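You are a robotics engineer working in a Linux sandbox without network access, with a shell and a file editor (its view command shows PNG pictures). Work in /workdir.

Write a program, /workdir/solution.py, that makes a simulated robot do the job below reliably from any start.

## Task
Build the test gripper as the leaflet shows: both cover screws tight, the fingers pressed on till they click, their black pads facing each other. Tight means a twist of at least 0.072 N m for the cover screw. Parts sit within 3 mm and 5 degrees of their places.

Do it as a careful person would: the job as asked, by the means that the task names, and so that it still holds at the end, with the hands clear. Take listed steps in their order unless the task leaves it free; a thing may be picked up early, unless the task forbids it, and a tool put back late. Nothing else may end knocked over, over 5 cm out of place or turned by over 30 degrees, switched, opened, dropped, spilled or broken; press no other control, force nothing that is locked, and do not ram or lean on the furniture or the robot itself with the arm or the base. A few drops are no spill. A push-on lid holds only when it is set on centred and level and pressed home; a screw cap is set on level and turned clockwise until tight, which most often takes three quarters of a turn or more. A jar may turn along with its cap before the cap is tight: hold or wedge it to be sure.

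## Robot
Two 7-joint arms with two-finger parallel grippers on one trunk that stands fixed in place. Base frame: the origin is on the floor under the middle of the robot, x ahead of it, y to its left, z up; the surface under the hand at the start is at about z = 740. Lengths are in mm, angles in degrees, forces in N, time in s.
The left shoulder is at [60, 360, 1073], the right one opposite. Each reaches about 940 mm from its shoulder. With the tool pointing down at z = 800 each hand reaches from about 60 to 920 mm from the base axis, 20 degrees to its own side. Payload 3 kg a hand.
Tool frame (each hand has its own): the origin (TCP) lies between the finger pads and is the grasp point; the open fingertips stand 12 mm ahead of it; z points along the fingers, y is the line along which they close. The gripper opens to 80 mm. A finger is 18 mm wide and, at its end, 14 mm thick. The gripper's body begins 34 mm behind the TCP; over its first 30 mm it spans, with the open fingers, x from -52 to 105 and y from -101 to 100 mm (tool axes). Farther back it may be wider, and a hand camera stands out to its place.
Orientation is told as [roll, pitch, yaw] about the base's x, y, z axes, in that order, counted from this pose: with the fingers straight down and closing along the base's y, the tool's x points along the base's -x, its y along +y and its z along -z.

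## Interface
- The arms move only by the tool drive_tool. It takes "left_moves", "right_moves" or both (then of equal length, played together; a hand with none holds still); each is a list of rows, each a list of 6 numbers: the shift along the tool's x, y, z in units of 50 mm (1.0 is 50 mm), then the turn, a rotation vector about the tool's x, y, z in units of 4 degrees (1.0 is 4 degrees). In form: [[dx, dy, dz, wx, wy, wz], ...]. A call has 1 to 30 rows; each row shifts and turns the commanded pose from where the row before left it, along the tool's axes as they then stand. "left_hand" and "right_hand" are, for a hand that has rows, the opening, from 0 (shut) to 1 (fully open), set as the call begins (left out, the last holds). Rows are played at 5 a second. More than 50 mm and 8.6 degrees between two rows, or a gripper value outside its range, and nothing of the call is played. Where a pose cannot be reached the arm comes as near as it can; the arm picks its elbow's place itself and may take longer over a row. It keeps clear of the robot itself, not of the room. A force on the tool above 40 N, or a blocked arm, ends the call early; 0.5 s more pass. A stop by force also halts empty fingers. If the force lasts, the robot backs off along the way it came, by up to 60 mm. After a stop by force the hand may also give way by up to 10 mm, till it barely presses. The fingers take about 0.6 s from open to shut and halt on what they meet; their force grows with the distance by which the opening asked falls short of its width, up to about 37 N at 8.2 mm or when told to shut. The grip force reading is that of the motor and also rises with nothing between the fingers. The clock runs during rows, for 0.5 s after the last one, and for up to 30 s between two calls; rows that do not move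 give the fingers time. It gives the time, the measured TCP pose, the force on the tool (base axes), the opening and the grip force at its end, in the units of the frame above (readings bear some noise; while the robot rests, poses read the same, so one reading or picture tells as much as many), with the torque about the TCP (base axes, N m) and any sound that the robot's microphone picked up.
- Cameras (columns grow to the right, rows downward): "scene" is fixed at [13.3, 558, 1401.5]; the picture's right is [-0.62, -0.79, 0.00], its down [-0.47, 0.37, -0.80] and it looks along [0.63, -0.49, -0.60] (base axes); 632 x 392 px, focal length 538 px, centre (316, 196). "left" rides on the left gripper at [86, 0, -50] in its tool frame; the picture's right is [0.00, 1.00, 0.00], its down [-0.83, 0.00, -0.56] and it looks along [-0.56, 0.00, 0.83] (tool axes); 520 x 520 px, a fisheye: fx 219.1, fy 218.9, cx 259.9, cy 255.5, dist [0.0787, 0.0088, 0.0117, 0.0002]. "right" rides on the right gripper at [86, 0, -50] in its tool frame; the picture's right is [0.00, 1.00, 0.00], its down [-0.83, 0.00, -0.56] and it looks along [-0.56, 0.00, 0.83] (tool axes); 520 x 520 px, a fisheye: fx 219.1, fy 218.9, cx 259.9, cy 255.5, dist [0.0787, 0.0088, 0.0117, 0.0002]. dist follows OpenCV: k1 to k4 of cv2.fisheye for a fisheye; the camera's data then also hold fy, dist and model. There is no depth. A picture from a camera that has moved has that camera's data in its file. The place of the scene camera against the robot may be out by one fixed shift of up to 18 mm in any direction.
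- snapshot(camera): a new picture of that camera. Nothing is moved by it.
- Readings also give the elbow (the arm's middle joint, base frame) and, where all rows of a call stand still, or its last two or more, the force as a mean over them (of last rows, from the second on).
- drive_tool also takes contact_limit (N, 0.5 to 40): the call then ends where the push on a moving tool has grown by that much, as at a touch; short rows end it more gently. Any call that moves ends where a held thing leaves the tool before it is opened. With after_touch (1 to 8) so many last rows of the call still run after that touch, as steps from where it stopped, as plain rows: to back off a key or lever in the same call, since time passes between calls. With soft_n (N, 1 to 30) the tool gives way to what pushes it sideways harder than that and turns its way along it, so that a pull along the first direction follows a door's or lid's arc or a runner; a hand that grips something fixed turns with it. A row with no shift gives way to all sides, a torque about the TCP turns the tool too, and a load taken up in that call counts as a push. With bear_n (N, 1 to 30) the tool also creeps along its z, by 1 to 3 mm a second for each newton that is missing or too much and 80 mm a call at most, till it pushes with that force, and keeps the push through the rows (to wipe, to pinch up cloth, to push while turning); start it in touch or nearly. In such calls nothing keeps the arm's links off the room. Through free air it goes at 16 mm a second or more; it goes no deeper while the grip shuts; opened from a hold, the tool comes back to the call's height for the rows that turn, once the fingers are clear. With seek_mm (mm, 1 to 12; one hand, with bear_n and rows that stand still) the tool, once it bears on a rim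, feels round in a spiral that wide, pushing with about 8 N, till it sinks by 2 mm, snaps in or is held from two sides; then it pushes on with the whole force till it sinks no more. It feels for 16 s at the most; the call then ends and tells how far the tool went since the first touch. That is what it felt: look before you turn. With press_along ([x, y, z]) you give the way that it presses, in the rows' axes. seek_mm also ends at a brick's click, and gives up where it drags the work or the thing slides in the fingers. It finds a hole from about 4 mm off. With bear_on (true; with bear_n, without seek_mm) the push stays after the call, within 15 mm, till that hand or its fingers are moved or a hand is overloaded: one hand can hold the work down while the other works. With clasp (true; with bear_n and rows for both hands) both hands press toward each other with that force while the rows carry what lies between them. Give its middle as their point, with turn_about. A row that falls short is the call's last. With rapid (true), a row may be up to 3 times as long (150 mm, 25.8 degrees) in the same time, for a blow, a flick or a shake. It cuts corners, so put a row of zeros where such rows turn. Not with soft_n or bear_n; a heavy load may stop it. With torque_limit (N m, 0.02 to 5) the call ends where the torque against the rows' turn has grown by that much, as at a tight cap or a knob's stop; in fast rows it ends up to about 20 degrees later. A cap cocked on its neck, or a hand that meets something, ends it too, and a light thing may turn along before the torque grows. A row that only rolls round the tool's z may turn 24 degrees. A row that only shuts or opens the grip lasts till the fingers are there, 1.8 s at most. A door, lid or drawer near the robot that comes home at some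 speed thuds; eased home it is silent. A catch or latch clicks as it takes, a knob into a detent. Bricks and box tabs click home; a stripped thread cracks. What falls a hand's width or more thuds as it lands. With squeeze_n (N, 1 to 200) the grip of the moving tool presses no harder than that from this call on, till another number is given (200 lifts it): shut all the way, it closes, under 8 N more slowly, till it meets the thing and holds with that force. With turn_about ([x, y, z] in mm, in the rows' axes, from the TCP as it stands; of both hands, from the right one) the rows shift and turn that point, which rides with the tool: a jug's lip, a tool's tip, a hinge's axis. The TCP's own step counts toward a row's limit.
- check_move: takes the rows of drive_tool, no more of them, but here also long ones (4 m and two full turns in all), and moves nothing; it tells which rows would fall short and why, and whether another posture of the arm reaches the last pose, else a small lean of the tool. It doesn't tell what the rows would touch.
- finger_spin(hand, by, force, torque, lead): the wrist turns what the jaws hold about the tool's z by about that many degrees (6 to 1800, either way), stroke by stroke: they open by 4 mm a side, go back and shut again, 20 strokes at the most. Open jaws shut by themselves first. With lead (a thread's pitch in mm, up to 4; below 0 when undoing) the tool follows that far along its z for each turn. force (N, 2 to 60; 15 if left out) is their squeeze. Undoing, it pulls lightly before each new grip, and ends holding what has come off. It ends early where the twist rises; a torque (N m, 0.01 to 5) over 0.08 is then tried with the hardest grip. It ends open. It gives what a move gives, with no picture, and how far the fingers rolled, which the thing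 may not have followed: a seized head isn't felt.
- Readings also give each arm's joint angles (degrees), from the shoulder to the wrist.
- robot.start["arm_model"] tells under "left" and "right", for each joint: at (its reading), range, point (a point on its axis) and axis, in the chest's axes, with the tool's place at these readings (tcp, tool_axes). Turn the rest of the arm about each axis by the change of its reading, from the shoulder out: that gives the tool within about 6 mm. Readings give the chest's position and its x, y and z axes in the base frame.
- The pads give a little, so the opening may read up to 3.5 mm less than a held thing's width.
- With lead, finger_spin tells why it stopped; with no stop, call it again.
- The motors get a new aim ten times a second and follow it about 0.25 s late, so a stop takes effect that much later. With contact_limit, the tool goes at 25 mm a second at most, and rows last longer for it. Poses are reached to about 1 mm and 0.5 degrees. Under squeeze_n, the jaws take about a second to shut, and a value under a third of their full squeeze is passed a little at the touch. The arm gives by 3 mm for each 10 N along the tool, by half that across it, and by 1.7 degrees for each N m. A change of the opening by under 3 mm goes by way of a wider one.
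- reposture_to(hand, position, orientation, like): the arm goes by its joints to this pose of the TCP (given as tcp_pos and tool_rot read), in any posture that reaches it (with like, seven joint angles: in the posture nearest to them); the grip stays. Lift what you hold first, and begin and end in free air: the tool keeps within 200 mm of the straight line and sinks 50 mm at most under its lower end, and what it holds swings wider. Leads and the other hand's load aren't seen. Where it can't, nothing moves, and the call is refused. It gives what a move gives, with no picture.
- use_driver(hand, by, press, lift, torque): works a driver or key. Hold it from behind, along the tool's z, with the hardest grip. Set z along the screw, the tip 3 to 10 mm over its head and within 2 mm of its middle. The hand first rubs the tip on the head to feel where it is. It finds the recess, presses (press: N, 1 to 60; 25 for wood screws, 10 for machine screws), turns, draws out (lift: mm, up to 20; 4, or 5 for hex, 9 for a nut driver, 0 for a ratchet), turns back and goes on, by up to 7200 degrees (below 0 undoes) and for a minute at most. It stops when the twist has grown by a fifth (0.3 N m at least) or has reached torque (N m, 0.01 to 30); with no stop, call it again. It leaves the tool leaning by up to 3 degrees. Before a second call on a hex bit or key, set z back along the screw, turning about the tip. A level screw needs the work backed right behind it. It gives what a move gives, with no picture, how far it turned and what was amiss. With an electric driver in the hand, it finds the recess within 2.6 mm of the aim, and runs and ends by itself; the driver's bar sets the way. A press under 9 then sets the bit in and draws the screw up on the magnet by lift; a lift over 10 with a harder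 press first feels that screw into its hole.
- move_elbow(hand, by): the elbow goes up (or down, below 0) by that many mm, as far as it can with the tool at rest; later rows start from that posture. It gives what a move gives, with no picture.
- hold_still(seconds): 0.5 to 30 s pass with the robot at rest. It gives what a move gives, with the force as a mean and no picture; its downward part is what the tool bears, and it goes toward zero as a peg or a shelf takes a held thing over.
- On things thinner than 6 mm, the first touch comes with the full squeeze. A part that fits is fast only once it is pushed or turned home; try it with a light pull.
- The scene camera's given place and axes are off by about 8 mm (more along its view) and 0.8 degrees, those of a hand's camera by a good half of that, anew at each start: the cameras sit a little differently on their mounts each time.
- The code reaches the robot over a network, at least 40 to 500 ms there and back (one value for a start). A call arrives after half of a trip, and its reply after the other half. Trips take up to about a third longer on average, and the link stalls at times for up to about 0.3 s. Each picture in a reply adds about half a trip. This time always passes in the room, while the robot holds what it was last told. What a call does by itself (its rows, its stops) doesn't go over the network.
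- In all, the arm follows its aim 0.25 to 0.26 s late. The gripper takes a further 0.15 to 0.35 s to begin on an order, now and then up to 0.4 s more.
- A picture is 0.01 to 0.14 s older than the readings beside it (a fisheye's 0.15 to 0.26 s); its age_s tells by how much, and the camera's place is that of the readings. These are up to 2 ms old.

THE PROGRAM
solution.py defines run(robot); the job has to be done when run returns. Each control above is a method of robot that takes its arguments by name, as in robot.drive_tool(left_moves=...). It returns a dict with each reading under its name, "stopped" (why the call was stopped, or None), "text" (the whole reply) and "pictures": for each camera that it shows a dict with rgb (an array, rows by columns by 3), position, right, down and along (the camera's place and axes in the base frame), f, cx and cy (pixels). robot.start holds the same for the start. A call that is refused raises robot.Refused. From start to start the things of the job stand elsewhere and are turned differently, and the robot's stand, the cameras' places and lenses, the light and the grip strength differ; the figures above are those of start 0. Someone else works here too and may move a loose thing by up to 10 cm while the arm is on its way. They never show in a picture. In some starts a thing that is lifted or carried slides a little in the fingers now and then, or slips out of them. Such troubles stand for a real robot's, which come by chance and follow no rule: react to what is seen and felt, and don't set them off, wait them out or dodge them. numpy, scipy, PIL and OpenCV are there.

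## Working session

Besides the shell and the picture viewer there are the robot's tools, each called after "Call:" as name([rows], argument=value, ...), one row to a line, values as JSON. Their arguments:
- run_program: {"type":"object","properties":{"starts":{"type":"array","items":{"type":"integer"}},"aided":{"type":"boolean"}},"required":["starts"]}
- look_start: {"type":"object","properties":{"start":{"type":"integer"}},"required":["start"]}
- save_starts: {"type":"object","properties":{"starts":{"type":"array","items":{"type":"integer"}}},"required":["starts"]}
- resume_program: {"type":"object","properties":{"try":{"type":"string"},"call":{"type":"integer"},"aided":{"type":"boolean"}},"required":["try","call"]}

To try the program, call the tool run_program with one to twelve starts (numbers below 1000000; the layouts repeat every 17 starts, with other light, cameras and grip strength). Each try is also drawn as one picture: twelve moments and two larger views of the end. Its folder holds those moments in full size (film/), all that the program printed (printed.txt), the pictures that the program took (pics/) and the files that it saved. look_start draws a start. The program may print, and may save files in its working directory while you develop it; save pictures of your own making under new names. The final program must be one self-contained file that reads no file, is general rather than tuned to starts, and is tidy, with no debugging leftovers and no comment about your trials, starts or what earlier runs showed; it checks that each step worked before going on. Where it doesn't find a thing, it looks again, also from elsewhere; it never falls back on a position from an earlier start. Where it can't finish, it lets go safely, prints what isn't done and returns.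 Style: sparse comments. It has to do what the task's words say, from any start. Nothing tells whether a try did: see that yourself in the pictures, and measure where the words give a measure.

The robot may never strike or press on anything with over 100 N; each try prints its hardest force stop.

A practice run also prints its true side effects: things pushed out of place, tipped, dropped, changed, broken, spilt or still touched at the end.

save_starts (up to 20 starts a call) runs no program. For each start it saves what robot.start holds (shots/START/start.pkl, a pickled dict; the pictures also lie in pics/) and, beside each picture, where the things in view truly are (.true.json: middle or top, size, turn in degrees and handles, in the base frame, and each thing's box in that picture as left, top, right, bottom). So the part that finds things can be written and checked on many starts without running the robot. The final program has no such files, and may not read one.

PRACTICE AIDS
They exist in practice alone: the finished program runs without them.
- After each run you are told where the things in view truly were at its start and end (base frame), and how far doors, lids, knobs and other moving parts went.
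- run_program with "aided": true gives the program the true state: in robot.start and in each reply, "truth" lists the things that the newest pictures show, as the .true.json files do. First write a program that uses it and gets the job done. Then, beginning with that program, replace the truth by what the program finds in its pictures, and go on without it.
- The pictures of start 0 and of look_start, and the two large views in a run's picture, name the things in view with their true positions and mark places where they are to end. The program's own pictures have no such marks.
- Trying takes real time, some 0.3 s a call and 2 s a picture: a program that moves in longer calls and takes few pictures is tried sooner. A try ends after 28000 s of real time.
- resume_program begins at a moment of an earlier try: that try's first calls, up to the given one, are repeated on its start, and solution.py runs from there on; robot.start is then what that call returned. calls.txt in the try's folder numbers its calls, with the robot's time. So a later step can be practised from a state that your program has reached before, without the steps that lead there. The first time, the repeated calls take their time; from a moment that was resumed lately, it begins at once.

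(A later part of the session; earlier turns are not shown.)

View /tmp/m0.png

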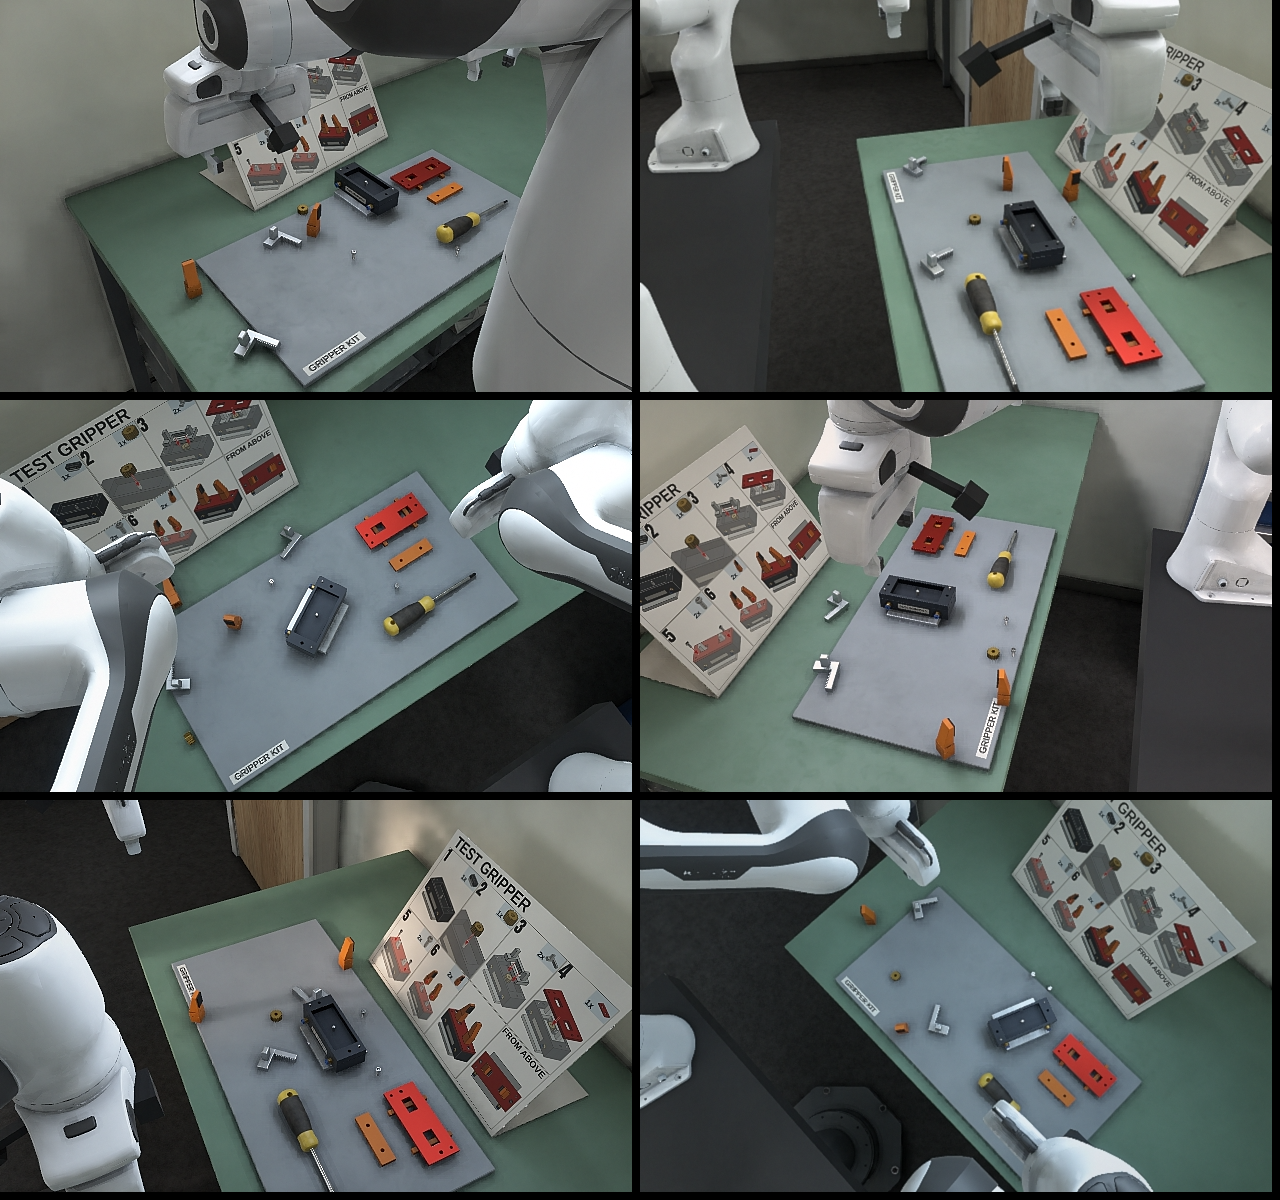

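View /tmp/m6.png

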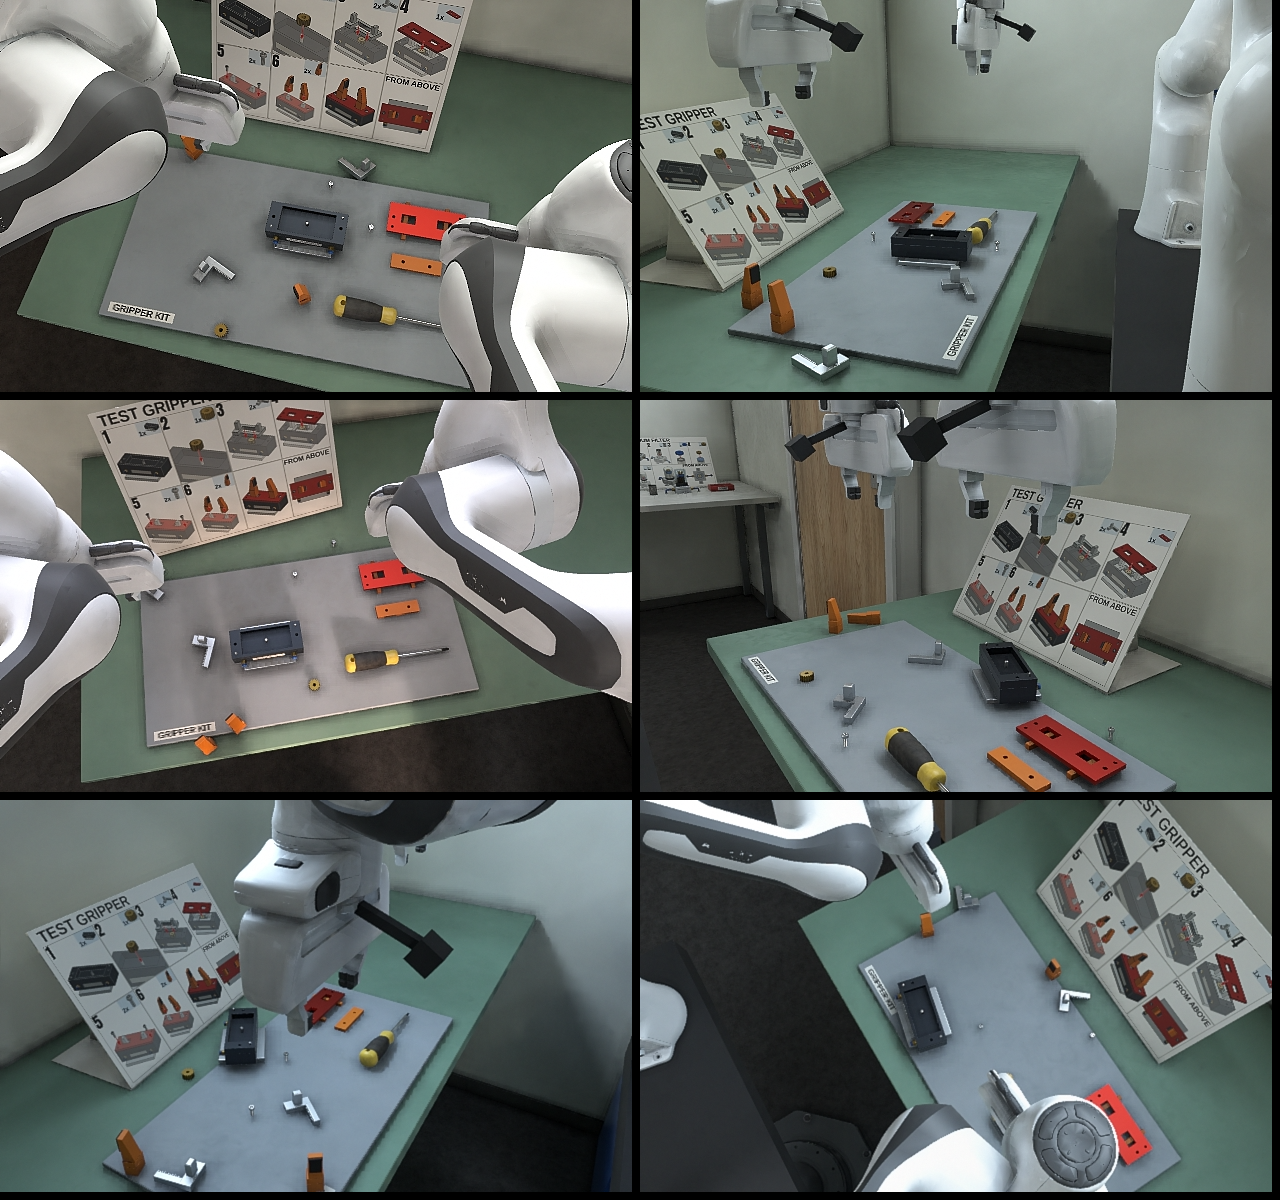

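View /tmp/m12.png

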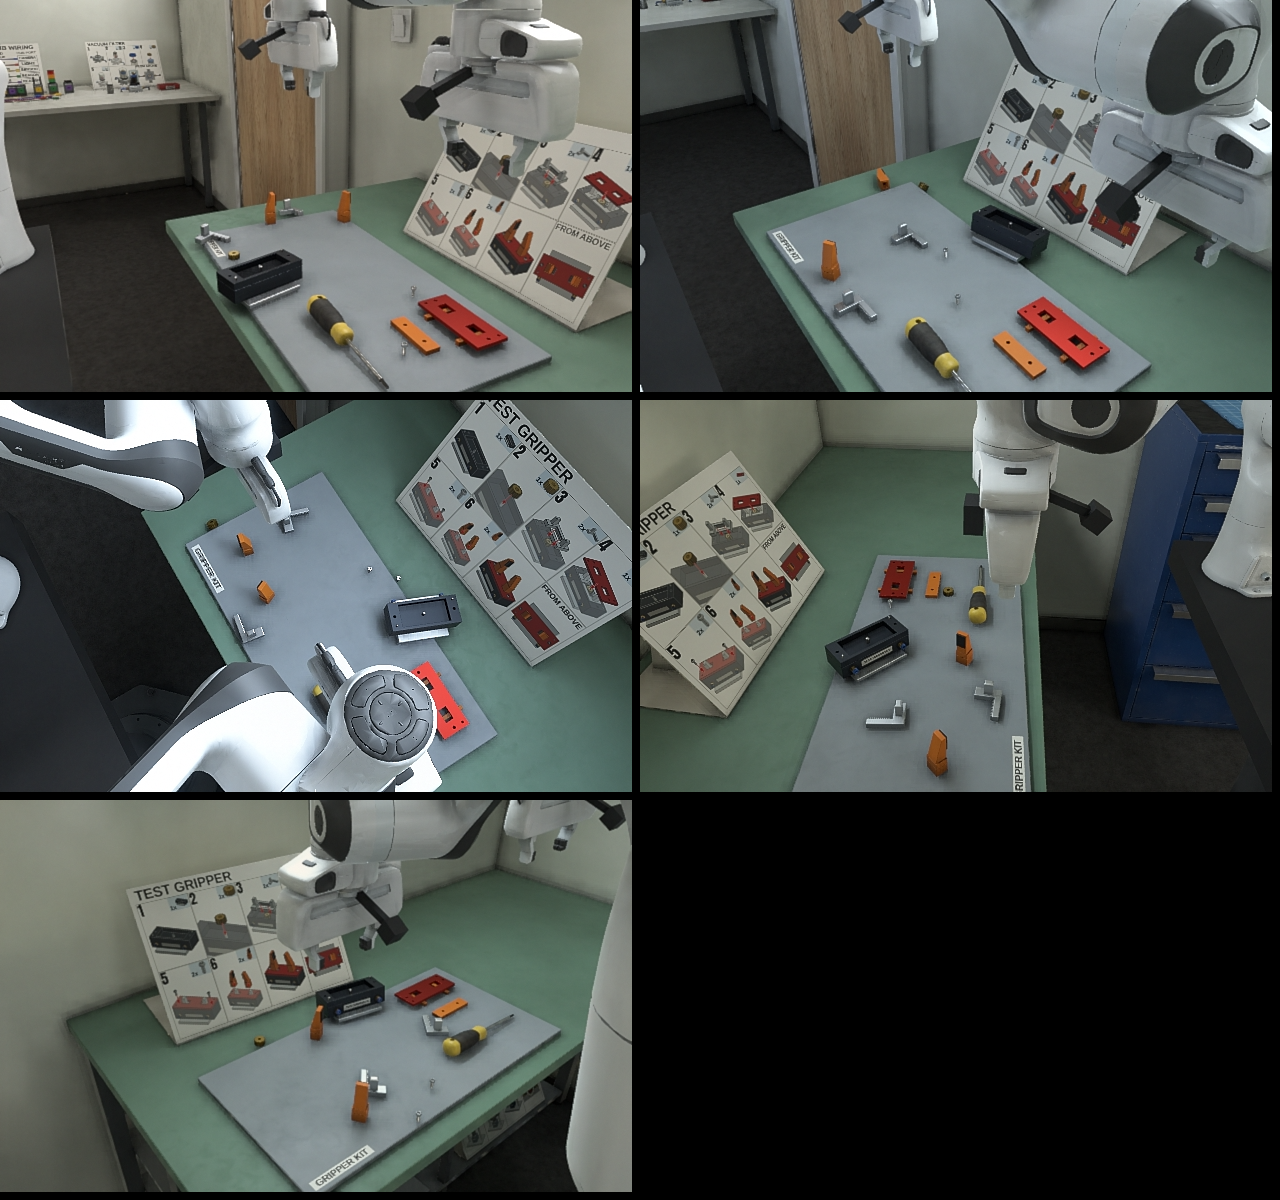

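```bash
mkdir -p /workdir/dev && cd /workdir && cat > dev/base.py <<'EOF'
import numpy as np, cv2, pickle, os, sys, time
from scipy.spatial.transform import Rotation as Rot
R0=np.diag([-1.,1.,-1.])
def rot_of(rpy): return Rot.from_euler('xyz',rpy,degrees=True).as_matrix()@R0
def rpy_of(R): return Rot.from_matrix(R@R0).as_euler('xyz',degrees=True)
def Rz(a): return Rot.from_euler('z',a,degrees=True).as_matrix()
def Ry(a): return Rot.from_euler('y',a,degrees=True).as_matrix()
def Rx(a): return Rot.from_euler('x',a,degrees=True).as_matrix()
class Bot:
    def __init__(s,robot):
        s.r=robot; s.last=robot.start; s.n=0; s.log=[]
    def pose(s,h): return np.array(s.last[h+'_tcp_pos'],float), rot_of(s.last[h+'_tool_rot'])
    def rows(s,h,p,R,step=45,dstep=8,n=None):
        p0,Ra=s.pose(h)
        rv=Rot.from_matrix(Ra.T@R).as_rotvec()
        n=n or max(1,int(np.ceil(max(np.linalg.norm(p-p0)/step,np.degrees(np.linalg.norm(rv))/dstep))))
        out=[];Rc=Ra
        for i in range(n):
            out.append(list(Rc.T@(p-p0)/n/50)+list(np.degrees(rv)/n/4))
            Rc=Rc@Rot.from_rotvec(rv/n).as_matrix()
        return [[float(v) for v in r] for r in out]
    def go(s,h,p,R=None,grip=None,step=45,dstep=8,n=None,**kw):
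        p=np.array(p,float)
        if R is None: R=s.pose(h)[1]
        rows=s.rows(h,p,R,step,dstep,n)
        if grip is not None: kw[h+'_hand']=grip
        while rows:
            s.last=s.r.drive_tool(**{h+'_moves':rows[:30]},**kw); rows=rows[30:]
            if s.last['stopped']: print('stopped',s.last['stopped']); break
        q,Q=s.pose(h)
        print('go',h,p.round(1),'err',(q-p).round(1),np.degrees(Rot.from_matrix(Q@R.T).as_rotvec()).round(1),'F',s.last[h+'_wrist_force'],'gap',s.last[h+'_finger_gap'],'t',s.last['clock'],'pics',list(s.last.get('pictures',{})))
        return s.last
    def snap(s,c,tag=''):
        r=s.r.snapshot(camera=c)
        s.log.append((tag,c,r,s.last))
        return r
    def save(s):
        pickle.dump(s.log,open('log.pkl','wb'))
EOF
cat > dev/e1.py <<'EOF'
def run(robot):
    print(os.getcwd(), os.path.exists('/workdir/dev'), sys.version, os.cpu_count(), dir(robot))
    b=Bot(robot)
    print(list(robot.start))
    b.go('left',[450,400,1050])
    print(b.last['text'])
    r=b.snap('right'); print(list(r), r['text'])
    for y,z,x in [(-190,980,770),(-90,980,760),(20,980,750),(20,880,700),(-90,880,710),(-190,880,720)]:
        b.go('right',[x,y,z],rot_of([0,-25,7]))
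        b.snap('right','leaf')
    b.save()
EOF
cat dev/base.py dev/e1.py > solution.py
```

```text
(no output)
```

Call:
run_program(starts=[0], aided=true)

```text
start 0: the program ran to its end; ended at 13 s after 14 calls; force stops 0; side effects: none; picture: runs/002_start0/film.png
truly, at the start (base frame, mm): gripper body middle [655.0, -81.0, 776.0], turned -180.0 degrees; pinion middle [698.0, 45.0, 755.0], turned -175.0 degrees; red cover middle [640.0, -230.0, 761.0], turned -90.0 degrees; jaw rack middle [477.0, 299.0, 763.0], turned -156.0 degrees; jaw rack middle [641.0, 134.0, 767.0], turned -160.0 degrees; gripper finger middle [634.0, 67.0, 783.0], turned -148.0 degrees; cover screw middle [430.0, -98.0, 759.0], turned 1.0 degrees; gripper finger middle [645.0, 314.0, 773.0], turned -7.0 degrees; cover screw middle [536.0, 55.0, 759.0], turned -106.0 degrees; kit screwdriver middle [470.0, -200.0, 765.0], turned -90.0 degrees; gripper kit board middle [545.0, -30.0, 749.0], turned -90.0 degrees; leaflet middle [884.0, -83.0, 873.0], turned -83.0 degrees
truly, at the end (base frame, mm): gripper body middle [655.0, -81.0, 776.0], turned -180.0 degrees; pinion middle [698.0, 45.0, 755.0], turned -175.0 degrees; red cover middle [640.0, -230.0, 761.0], turned -90.0 degrees; jaw rack middle [477.0, 299.0, 763.0], turned -156.0 degrees; jaw rack middle [641.0, 134.0, 767.0], turned -160.0 degrees; gripper finger middle [634.0, 67.0, 783.0], turned -148.0 degrees; cover screw middle [430.0, -98.0, 759.0], turned 1.0 degrees; gripper finger middle [645.0, 314.0, 773.0], turned -7.0 degrees; cover screw middle [536.0, 55.0, 759.0], turned -106.0 degrees; leaflet middle [884.0, -83.0, 873.0], turned -83.0 degrees; gripper kit board middle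 [545.0, -30.0, 749.0], turned -90.0 degrees; kit screwdriver middle [470.0, -200.0, 765.0], turned -90.0 degrees
/workdir/runs/002_start0 True 3.13.15 (main, Aug  5 2026, 12:25:43) [GCC 15.3.0] 2 ['Refused', '__class__', '__delattr__', '__dict__', '__dir__', '__doc__', '__eq__', '__firstlineno__', '__format__', '__ge__', '__getattr__', '__getattribute__', '__getstate__', '__gt__', '__hash__', '__init__', '__init_subclass__', '__le__', '__lt__', '__module__', '__ne__', '__new__', '__reduce__', '__reduce_ex__', '__repr__', '__setattr__', '__sizeof__', '__static_attributes__', '__str__', '__subclasshook__', '__weakref__', '_answer', '_n', 'start']
['stopped', 'text', 'clock', 'left_tcp_pos', 'left_tool_rot', 'left_wrist_force', 'left_torque', 'left_finger_gap', 'left_finger_force', 'left_joint angles', 'left_elbow', 'right_tcp_pos', 'right_tool_rot', 'right_wrist_force', 'right_torque', 'right_finger_gap', 'right_finger_force', 'right_joint angles', 'right_elbow', 'chest position', 'chest axes', 'truth', 'pictures', 'arm_model']
go left [ 450.  400. 1050.] err [-4.1 -0.1 -0.6] [-0.2 -0.2 -0.1] F [0.5, 0.1, -0.3] gap 80.1 t 1.6 pics []
clock: 1.6
left_tcp_pos: [445.9, 399.9, 1049.4]
left_tool_rot: [-0.2, -0.2, -0.1]
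left_wrist_force: [0.5, 0.1, -0.3]
left_torque: [-0.02, 0.04, -0.01]
left_finger_gap: 80.1
left_finger_force: 0.1
left_joint angles: [-0.3, -27.0, -5.5, 149.2, -2.7, 57.5, -3.8]
left_elbow: [-11.5, 365.9, 1393.5]
right_tcp_pos: [525.5, -233.3, 1042.8]
right_tool_rot: [0.0, 0.0, 0.0]
right_wrist_force: [0.6, -0.1, 0.0]
right_torque: [0.0, -0.01, -0.01]
right_finger_gap: 80.1
right_finger_force: 0.0
right_joint angles: [9.4, -9.3, 5.6, 133.6, 1.1, 55.7, 14.4]
right_elbow: [89.1, -347.0, 1397.9]
left joints allow a turn about the tool's z of: [250.0, -170.0]
chest position: [0.1, -0.0, 1073.2]
chest axes: [[1.0, 0.0, -0.0001], [0.0, 1.0, 0.0001], [0.0001, -0.0001, 1.0]]
['stopped', 'text', 'taken', 'truth', 'pictures'] taken
go right [ 770. -190.  980.] err [0.7 0.3 0.8] [-0.1  0.1  0.2] F [0.6, -0.5, -0.2] gap 80.1 t 4.0 pics []
go right [760. -90. 980.] err [-0.4 -0.8 -0.2] [-0.1 -0.  -0.3] F [0.8, -0.4, -0.3] gap 80.1 t 5.6 pics []
go right [750.  20. 980.] err [ 0.8  0.1 -1.2] [-0.1  0.2 -0. ] F [0.4, -0.2, 0.0] gap 80.1 t 7.2 pics []
go right [700.  20. 880.] err [-0.7  0.9  1.3] [ 0.5 -0.3  0.1] F [-0.1, 0.4, 0.7] gap 80.1 t 8.8 pics []
go right [710. -90. 880.] err [-0.3  1.9 -0.3] [-0.   0.   0.1] F [-0.1, 0.3, 0.4] gap 80.1 t 11.2 pics []
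go right [ 720. -190.  880.] err [ 1.3 -1.8  0. ] [ 0.  -0.   0.2] F [-0.4, -1.1, -0.4] gap 80.1 t 12.9 pics []
```

```bash
cd /workdir/runs/002_start0; ls . pics film; cat calls.txt | head; python -c "
import pickle,cv2,numpy as np
L=pickle.load(open('log.pkl','rb'))
ims=[r['pictures'][c]['rgb'] for t,c,r,l in L if t=='leaf']
ims=[i[::-1,::-1] for i in ims]
W=np.vstack([np.hstack(ims[2::-1]),np.hstack(ims[3:])])
cv2.imwrite('/tmp/a.png',W[:,:,::-1])
"
```

```text
.:
calls.txt
film
film.png
log.pkl
pics
printed.txt
solution.py

film:
00_0s.png
01_0s.png
02_6s.png
03_6s.png
04_6s.png
05_6s.png
06_11s.png
07_11s.png
08_11s.png
09_11s.png
10_13s.png
11_13s.png

pics:
000_left.json
000_left.png
000_right.json
000_right.png
000_scene.json
000_scene.png
002_right.json
002_right.png
004_right.json
004_right.png
007_right.json
007_right.png
009_right.json
009_right.png
011_right.json
011_right.png
014_right.json
014_right.png
016_right.json
016_right.png
1 1.6 s drive_tool
2 1.8 s snapshot
3 4.0 s drive_tool
4 4.2 s snapshot
5 5.6 s drive_tool
6 5.8 s snapshot
7 7.2 s drive_tool
8 7.4 s snapshot
9 8.8 s drive_tool
10 9.0 s snapshot
```

View /tmp/a.png

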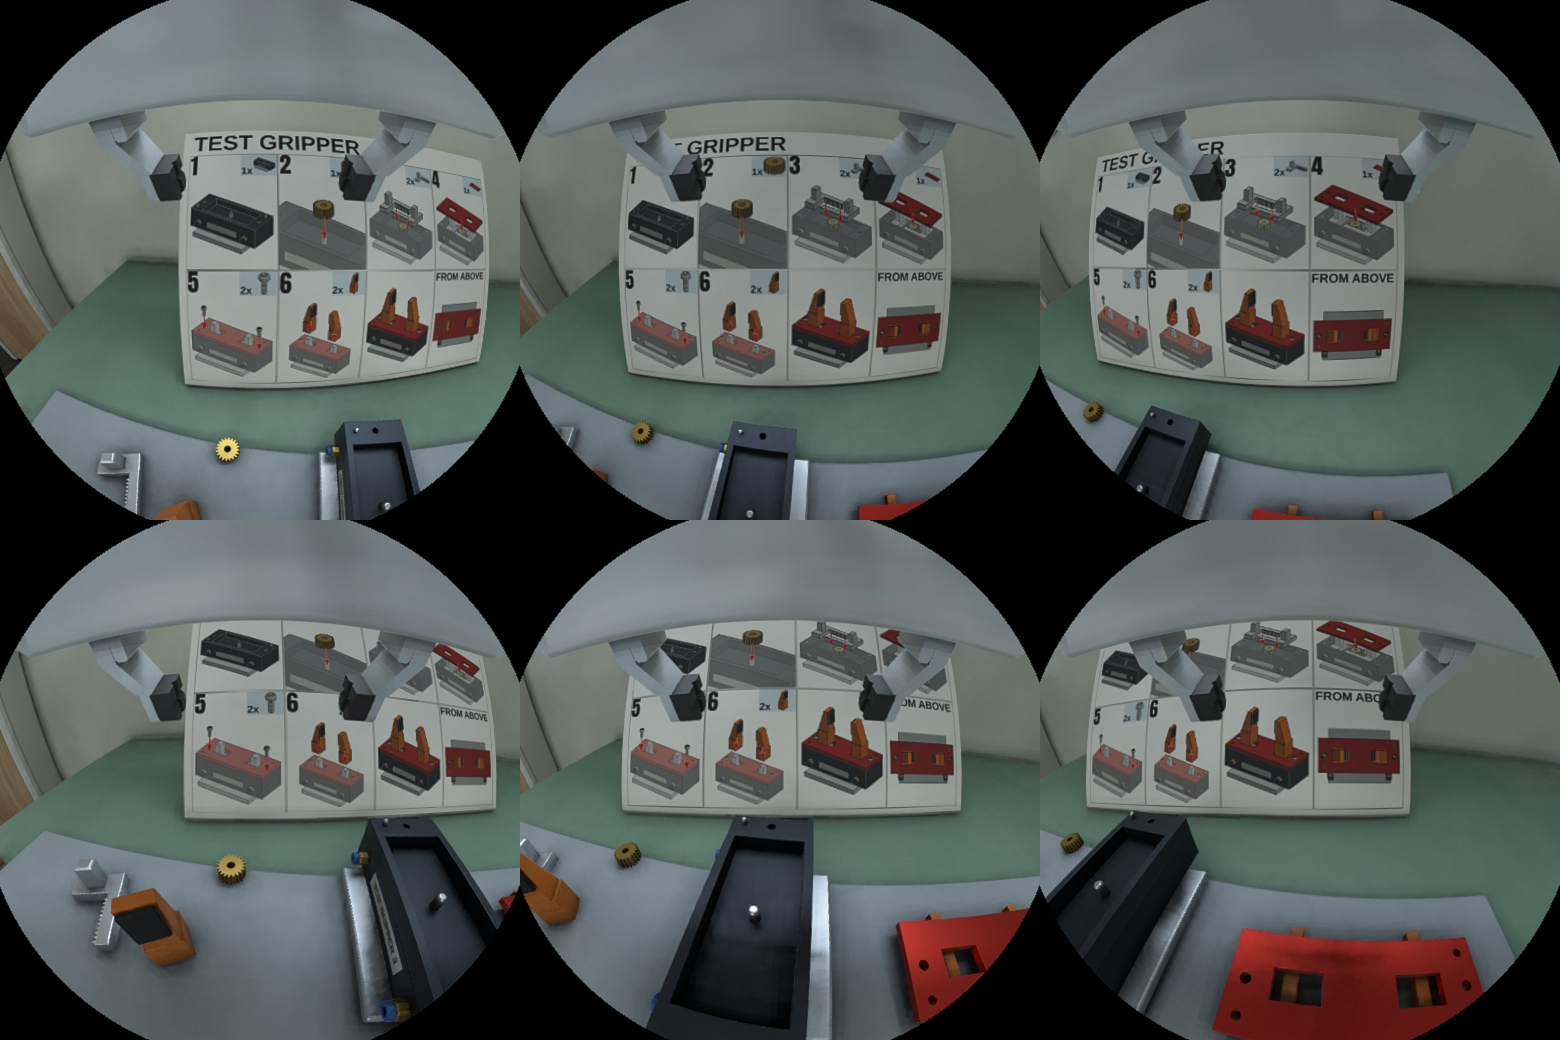

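```bash
cd /workdir && cat >> dev/base.py <<'EOF'
CAMP=np.array([86.,0,-50]); CAMA=np.array([-0.5621,0,0.827])
def view_pose(target,dist,azim,elev):
    """camera looks at target along azimuth azim, elev degrees below level (90 = straight down)"""
    R=Rz(azim)@Ry(elev-55.8)@R0
    c=np.array(target,float)-dist*(R@CAMA)
    return c-R@CAMP,R
def project(p,P):
    P=np.asarray(P,float); d=P-p['position']
    x=d@p['right'];y=d@p['down'];z=d@p['along']
    if p.get('model')=='fisheye':
        r=np.hypot(x,y)+1e-9; t=np.arctan2(r,z); k=p['dist']; t2=t*t
        td=t*(1+t2*(k[0]+t2*(k[1]+t2*(k[2]+t2*k[3]))))
        return np.stack([p['f']*td*x/r+p['cx'],p['fy']*td*y/r+p['cy']],-1)
    return np.stack([p['f']*x/z+p['cx'],p['f']*y/z+p['cy']],-1)
def ortho(p,c,ex,ey,w,h,res):
    u=(np.arange(int(w/res))-(w/res-1)/2)*res; v=(np.arange(int(h/res))-(h/res-1)/2)*res
    P=np.array(c,float)+u[None,:,None]*np.array(ex,float)-v[:,None,None]*np.array(ey,float)
    uv=project(p,P).astype(np.float32)
    return cv2.remap(p['rgb'],uv[...,0],uv[...,1],cv2.INTER_CUBIC)
EOF
cat > solution.py <<'EOF'
import sys; sys.path.insert(0,'/workdir/dev')
from base import *
def run(robot):
    b=Bot(robot)
    b.go('left',[450,450,1050])
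    f=Rz(7)@[1,0,0]; l=Rz(7)@[0,1,0]; up=f*np.cos(np.radians(62))+np.array([0,0,np.sin(np.radians(62))])
    o=np.array([884,-83,742.])-96*f
    for s,t in [(-50,185),(-150,185),(-150,80),(-50,80),(50,80),(150,80)]:
        p,R=view_pose(o+l*s+up*t,122,7,28 if t>100 else 40)
        b.go('right',p,R); b.snap('right','leaf')
    b.go('right',[600,-100,950],R0)
    for az,el in [(0,90),(0,60),(90,90),(90,55),(90,35),(-90,90),(-90,55),(-90,35),(-45,55)]:
        p,R=view_pose([655,-81,801],125,az,el)
        b.go('right',p,R); b.snap('right','body')
    for az,el in [(-45,60),(0,90),(0,55),(90,55)]:
        p,R=view_pose([630,-230,764],125,az,el)
        b.go('right',p,R); b.snap('right','cover')
    for y in (-270,-150):
        p,R=view_pose([470,y,765],130,0,90)
        b.go('right',p,R); b.snap('right','driver')
    p,R=view_pose([430,-98,759],115,0,50)
    b.go('right',p+[0,0,50],R);b.go('right',p,R); b.snap('right','screw')
    b.save()
EOF
```

```text
(no output)
```

Call:
run_program(starts=[0], aided=true)

```text
start 0: the program ran to its end; ended at 46 s after 47 calls; force stops 0; side effects: none; picture: runs/003_start0/film.png
truly, at the start (base frame, mm): gripper body middle [655.0, -81.0, 776.0], turned -180.0 degrees; pinion middle [698.0, 45.0, 755.0], turned -175.0 degrees; red cover middle [640.0, -230.0, 761.0], turned -90.0 degrees; jaw rack middle [477.0, 299.0, 763.0], turned -156.0 degrees; jaw rack middle [641.0, 134.0, 767.0], turned -160.0 degrees; gripper finger middle [634.0, 67.0, 783.0], turned -148.0 degrees; cover screw middle [430.0, -98.0, 759.0], turned 1.0 degrees; gripper finger middle [645.0, 314.0, 773.0], turned -7.0 degrees; cover screw middle [536.0, 55.0, 759.0], turned -106.0 degrees; kit screwdriver middle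 [470.0, -200.0, 765.0], turned -90.0 degrees; gripper kit board middle [545.0, -30.0, 749.0], turned -90.0 degrees; leaflet middle [884.0, -83.0, 873.0], turned -83.0 degrees
truly, at the end (base frame, mm): gripper body middle [655.0, -81.0, 776.0], turned -180.0 degrees; pinion middle [698.0, 45.0, 755.0], turned -175.0 degrees; red cover middle [640.0, -230.0, 761.0], turned -90.0 degrees; jaw rack middle [477.0, 299.0, 763.0], turned -156.0 degrees; jaw rack middle [641.0, 134.0, 767.0], turned -160.0 degrees; gripper finger middle [634.0, 67.0, 783.0], turned -148.0 degrees; cover screw middle [430.0, -98.0, 759.0], turned 1.0 degrees; gripper finger middle [645.0, 314.0, 773.0], turned -7.0 degrees; cover screw middle [536.0, 55.0, 759.0], turned -106.0 degrees; gripper kit board middle [545.0, -30.0, 749.0], turned -90.0 degrees; leaflet middle [884.0, -83.0, 873.0], turned -83.0 degrees; kit screwdriver middle [470.0, -200.0, 765.0], turned -90.0 degrees
38.6  866.4] err [ 0.7 -0.1 -2.2] [ 0.1 -0.1 -0.1] F [-0.1, -0.3, -0.6] gap 80.1 t 7.7 pics []
go right [ 835.  -139.4  866.4] err [ 0.1 -0.4  0.8] [-0.3  0.3 -0.2] F [0.3, -0.2, 0.0] gap 80.1 t 9.3 pics []
go right [822.8 -40.1 866.4] err [-1.5  1.   0.8] [-0.  -0.4 -0.1] F [0.1, -0.3, 0.4] gap 80.1 t 10.9 pics []
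go right [810.6  59.1 866.4] err [ 0.7 -9.2 -0.1] [0.3 0.1 0.2] F [0.8, 0.3, 0.7] gap 80.1 t 12.7 pics []
go right [ 600. -100.  950.] err [-1.6 -1.2 -2.2] [ 0.  -0.1  0. ] F [-0.4, 0.5, -0.2] gap 80.1 t 15.4 pics []
go right [698.  -81.  836.3] err [-5.2  0.1  7.5] [ 0.1 -2.   0.1] F [-1.1, 0.4, 1.2] gap 80.1 t 17.3 pics []
go right [674.6 -81.  853.1] err [-0.3 -0.4  0.2] [-0.2  0.4 -0.1] F [-0.4, -0.2, -0.4] gap 80.1 t 19.3 pics []
go right [655.  -38.  836.3] err [1.2 1.2 0.5] [ 0.   0.2 -0.1] F [0.2, 0.3, -0.1] gap 80.1 t 22.7 pics []
go right [655.  -66.  854.6] err [0.2 0.3 0.2] [ 0.  -0.1  0.1] F [-0.1, -0.1, 0.1] gap 80.1 t 24.7 pics []
go right [655.  -85.2 856.5] err [-0.7 -0.7 -0.5] [ 0.1 -0.1 -0. ] F [0.7, 0.0, -0.3] gap 80.1 t 26.5 pics []
go right [ 655.  -124.   836.3] err [-0.5  2.2  1.9] [ -0.2   5.3 -10.5] F [0.4, 1.1, 0.2] gap 80.1 t 32.0 pics []
go right [655.  -96.  854.6] err [ 0.   0.7 -0.2] [-0.1 -0.2 -0.2] F [0.3, -1.4, 0.0] gap 80.1 t 34.1 pics []
go right [655.  -76.8 856.5] err [-0.3  0.1 -0.4] [ 0.3  0.4 -0. ] F [0.1, 0.2, -0.2] gap 80.1 t 35.7 pics []
go right [665.6 -91.6 854.6] err [-10.7  13.    1.5] [-17.1  -7.1 -40.6] F [-0.6, 0.0, -0.3] gap 80.1 t 36.9 pics []
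go right [ 643.9 -243.9  816.1] err [ 10.9 166.1  40.5] [-21.9  -9.2 -40.4] F [-0.1, 0.4, -0.5] gap 80.1 t 38.1 pics []
go right [ 673.  -230.   799.3] err [-18.2 152.2  57.2] [-40.2 -42.  -79.1] F [0.6, -0.1, -0.1] gap 80.1 t 39.2 pics []
go right [ 645.  -230.   817.6] err [  9.8 152.2  38.9] [-14.2 -14.1 -85.2] F [-0.1, -0.2, -0.5] gap 80.1 t 40.4 pics []
go right [ 630.  -215.   817.6] err [ 24.8 137.2  38.9] [-1.000e-01 -2.790e+01 -1.739e+02] F [-0.7, 0.3, -0.7] gap 80.1 t 41.6 pics []
go right [ 513.  -270.   805.3] err [141.8 192.2  51.2] [-40.2 -42.  -79.1] F [-0.4, 0.1, -1.0] gap 80.1 t 42.8 pics []
go right [ 513.  -150.   805.3] err [141.8  72.2  51.2] [-40.2 -42.  -79.1] F [0.0, 1.1, -0.3] gap 80.1 t 43.9 pics []
go right [446.7 -98.  856. ] err [208.1  20.2   0.5] [-10.4 -10.1 -85.6] F [-0.1, 0.2, -0.9] gap 80.1 t 45.2 pics []
go right [446.7 -98.  806. ] err [208.1  20.2  50.5] [-10.4 -10.1 -85.6] F [0.1, 1.0, 0.1] gap 80.1 t 46.1 pics []
```

```bash
cd /workdir/runs/003_start0; python -c "
import sys; sys.path.insert(0,'/workdir/dev')
from base import *
L=pickle.load(open('log.pkl','rb'))
for i in (4,7,11,13,14,15): print(i,[x for x in L[i][3]['text'].split('\n') if not x.startswith(('left','chest','truth'))][1:])
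f=Rz(7)@[1,0,0]; l=Rz(7)@[0,1,0]; up=f*np.cos(np.radians(62))+np.array([0,0,np.sin(np.radians(62))])
o=np.array([884,-83,742.])-96*f
ims=[]
for (s,t),e in zip([(-50,185),(-150,185),(-150,80),(-50,80),(50,80),(150,80)],L):
    ims.append(ortho(e[2]['pictures']['right'],o+l*s+up*t,-l,up,125,125,0.25))
W=np.vstack([np.hstack(ims[:3]),np.hstack(ims[3:])])
cv2.imwrite('/tmp/a.png',cv2.convertScaleAbs(W[:,:,::-1],alpha=1.5))
"
```

```text
4 ['right_tcp_pos: [821.3, -39.1, 867.2]', 'right_tool_rot: [-0.1, -16.2, 6.9]', 'right_wrist_force: [0.1, -0.3, 0.4]', 'right_torque: [0.04, -0.01, 0.02]', 'right_finger_gap: 80.1', 'right_finger_force: 0.2', 'right_joint angles: [21.7, 58.9, 3.1, 61.4, -10.3, 44.5, 22.4]', 'right_elbow: [349.2, -237.2, 1165.5]', "right joints allow a turn about the tool's z of: [110.0, -240.0]"]
7 ['right_tcp_pos: [674.3, -81.4, 853.3]', 'right_tool_rot: [-0.2, 4.6, -0.1]', 'right_wrist_force: [-0.4, -0.2, -0.4]', 'right_torque: [0.02, 0.04, 0.01]', 'right_finger_gap: 80.1', 'right_finger_force: 0.1', 'right_joint angles: [27.3, 39.3, -3.7, 93.3, 5.1, 51.8, 21.0]', 'right_elbow: [298.8, -242.1, 1266.4]', "right joints allow a turn about the tool's z of: [120.0, -260.0]"]
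11 ['right_tcp_pos: [654.5, -121.8, 838.2]', 'right_tool_rot: [-6.3, 33.4, -104.0]', 'right_wrist_force: [0.4, 1.1, 0.2]', 'right_torque: [-0.01, -0.02, -0.02]', 'right_finger_gap: 80.1', 'right_finger_force: 0.1', 'right_joint angles: [-53.7, 98.8, 82.7, 108.5, -80.5, 57.8, -208.7]', 'right_elbow: [310.4, -560.8, 1016.2]', 'right hand out of reach, approached as far as the arm can: row 22 (row 22: joint 2, 7 at its end (1 is at the shoulder); short by 2.0 mm and 4.0 degrees)', "right joints allow a turn about the tool's z of: [360.0, 0.0]"]
13 ['right_tcp_pos: [654.7, -76.7, 856.1]', 'right_tool_rot: [-0.4, -20.5, -89.9]', 'right_wrist_force: [0.1, 0.2, -0.2]', 'right_torque: [0.03, 0.02, 0.01]', 'right_finger_gap: 80.1', 'right_finger_force: 0.0', 'right_joint angles: [-17.5, 70.1, 71.3, 86.5, -77.1, 92.3, -206.3]', 'right_elbow: [374.3, -377.5, 1157.7]', "right joints allow a turn about the tool's z of: [330.0, 0.0]"]
14 ['right_tcp_pos: [654.9, -78.6, 856.1]', 'right_tool_rot: [-0.7, -18.9, -85.8]', 'right_wrist_force: [-0.6, 0.0, -0.3]', 'right_torque: [0.0, -0.01, 0.0]', 'right_finger_gap: 80.1', 'right_finger_force: 0.0', 'right_joint angles: [-21.8, 80.5, 82.1, 88.3, -88.7, 99.4, -209.0]', 'right_elbow: [381.2, -399.4, 1111.4]', 'right hand out of reach, approached as far as the arm can: row 1 (row 1: joint 7 at its end (1 is at the shoulder); short by 1.0 mm and 3.0 degrees)', "right joints allow a turn about the tool's z of: [330.0, 0.0]"]
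15 ['right_tcp_pos: [654.8, -77.8, 856.6]', 'right_tool_rot: [-0.7, -19.0, -85.9]', 'right_wrist_force: [-0.1, 0.4, -0.5]', 'right_torque: [0.0, 0.03, 0.0]', 'right_finger_gap: 80.1', 'right_finger_force: 0.0', 'right_joint angles: [-21.6, 80.4, 82.1, 88.2, -88.7, 99.5, -208.9]', 'right_elbow: [384.3, -396.6, 1113.5]', 'right hand out of reach, approached as far as the arm can: row 1 (row 1: joint 7 at its end (1 is at the shoulder); short by 30.0 mm and 8.0 degrees)', "right joints allow a turn about the tool's z of: [330.0, 0.0]"]
```

View /tmp/a.png

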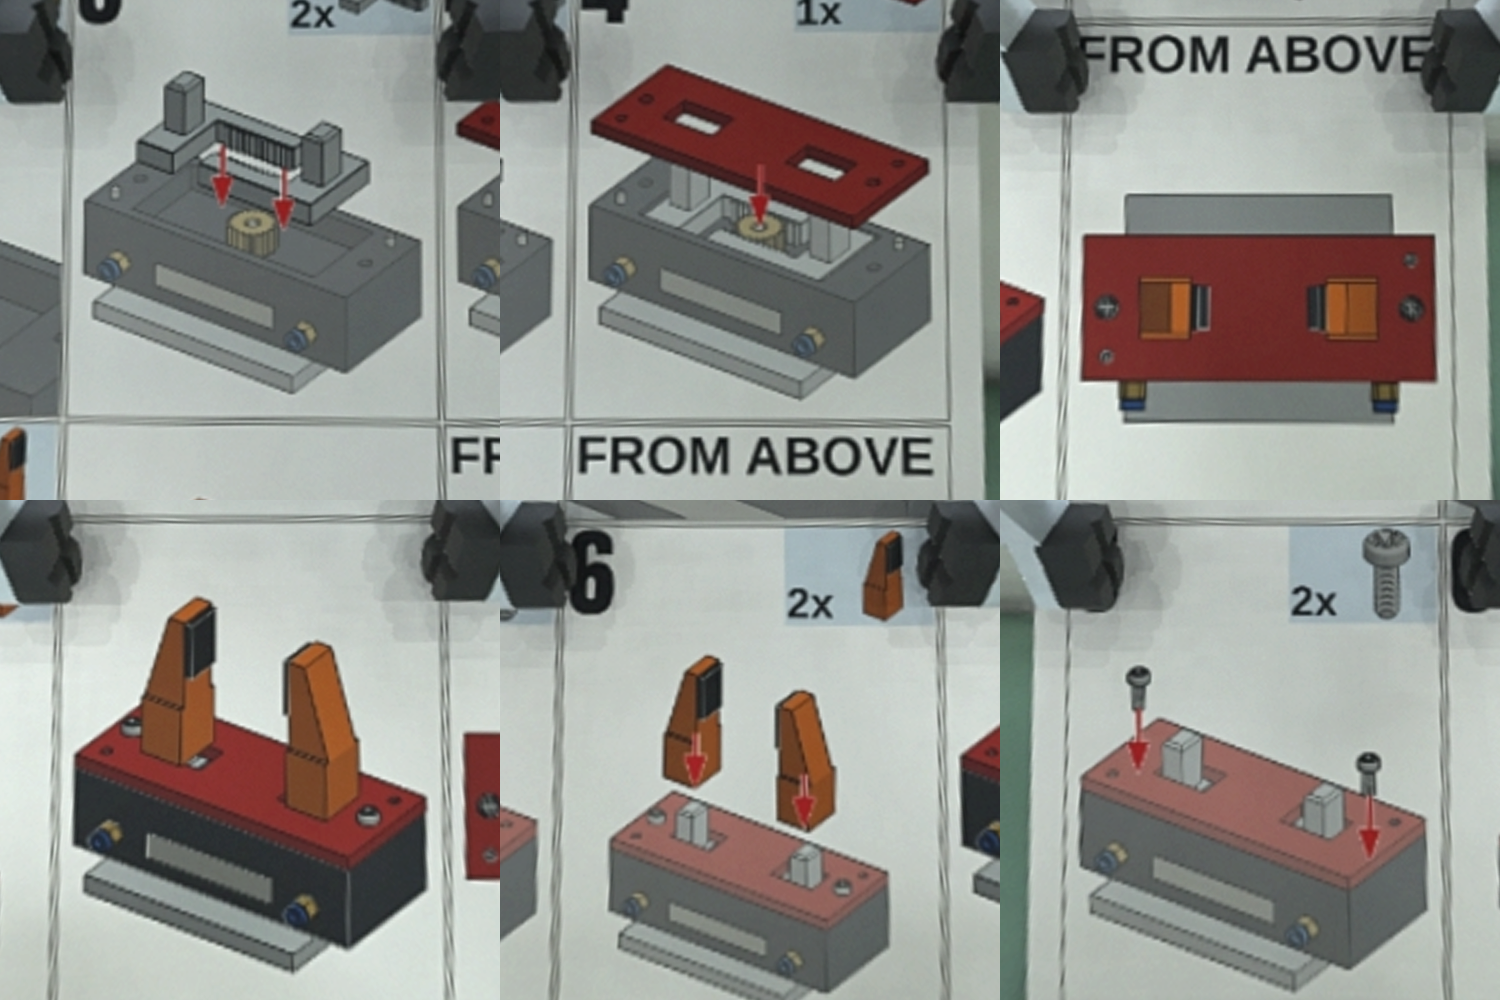

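```bash
cd /workdir/runs/003_start0; python -c "
import sys; sys.path.insert(0,'/workdir/dev')
from base import *
L=pickle.load(open('log.pkl','rb'))
ims=[cv2.resize(L[i][2]['pictures']['right']['rgb'][60:420,80:440][::-1,::-1],None,fx=2,fy=2,interpolation=cv2.INTER_CUBIC) for i in (6,8,10,13)]
W=np.vstack([np.hstack(ims[:2]),np.hstack(ims[2:])])
W=(255*(W/255.)**0.65).astype(np.uint8)
cv2.imwrite('/tmp/a.png',W[:,:,::-1])
print(L[6][2]['truth'])
"
```

```text
[{'name': 'gripper body', 'centre': [655.0, -81.0, 776.0], 'size': [132.0, 84.0, 52.0], 'yaw': -180.0, 'tilt': 0, 'foot_top_z': [750.0, 801.0]}, {'name': 'pinion', 'centre': [698.0, 45.0, 755.0], 'size': [20.0, 20.0, 11.0], 'yaw': -175.0, 'tilt': 0, 'foot_top_z': [750.0, 761.0]}, {'name': 'red cover', 'centre': [640.0, -230.0, 761.0], 'size': [132.0, 54.0, 6.0], 'yaw': -90.0, 'tilt': 0, 'foot_top_z': [758.0, 764.0]}, {'name': 'jaw rack', 'centre': [477.0, 299.0, 763.0], 'size': [57.0, 42.0, 34.0], 'yaw': -156.0, 'tilt': 13, 'foot_top_z': [740.0, 786.0]}, {'name': 'jaw rack', 'centre': [641.0, 134.0, 767.0], 'size': [57.0, 42.0, 34.0], 'yaw': -160.0, 'tilt': 0, 'foot_top_z': [750.0, 784.0]}, {'name': 'gripper finger', 'centre': [634.0, 67.0, 783.0], 'size': [22.0, 23.0, 66.0], 'yaw': -148.0, 'tilt': 0, 'foot_top_z': [750.0, 816.0]}, {'name': 'cover screw', 'centre': [430.0, -98.0, 759.0], 'size': [9.0, 9.0, 18.0], 'yaw': 1.0, 'tilt': 0, 'foot_top_z': [750.0, 768.0]}, {'name': 'gripper finger', 'centre': [645.0, 314.0, 773.0], 'size': [22.0, 23.0, 66.0], 'yaw': -7.0, 'tilt': 0, 'foot_top_z': [740.0, 806.0]}, {'name': 'cover screw', 'centre': [536.0, 55.0, 759.0], 'size': [9.0, 9.0, 18.0], 'yaw': -106.0, 'tilt': 0, 'foot_top_z': [750.0, 768.0]}, {'name': 'gripper kit board', 'centre': [545.0, -30.0, 749.0], 'size': [620.0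, 320.0, 18.0], 'yaw': -90.0, 'tilt': 0, 'foot_top_z': [740.0, 758.0]}, {'name': 'leaflet', 'centre': [884.0, -83.0, 873.0], 'size': [420.0, 193.0, 265.0], 'yaw': -83.0, 'tilt': 0, 'foot_top_z': [740.0, 1005.0]}, {'name': 'kit screwdriver', 'centre': [470.0, -200.0, 765.0], 'size': [204.0, 34.0, 31.0], 'yaw': -90.0, 'tilt': 0, 'foot_top_z': [750.0, 781.0], 'handles': [[470.0, -144.0, 765.0]]}]
```

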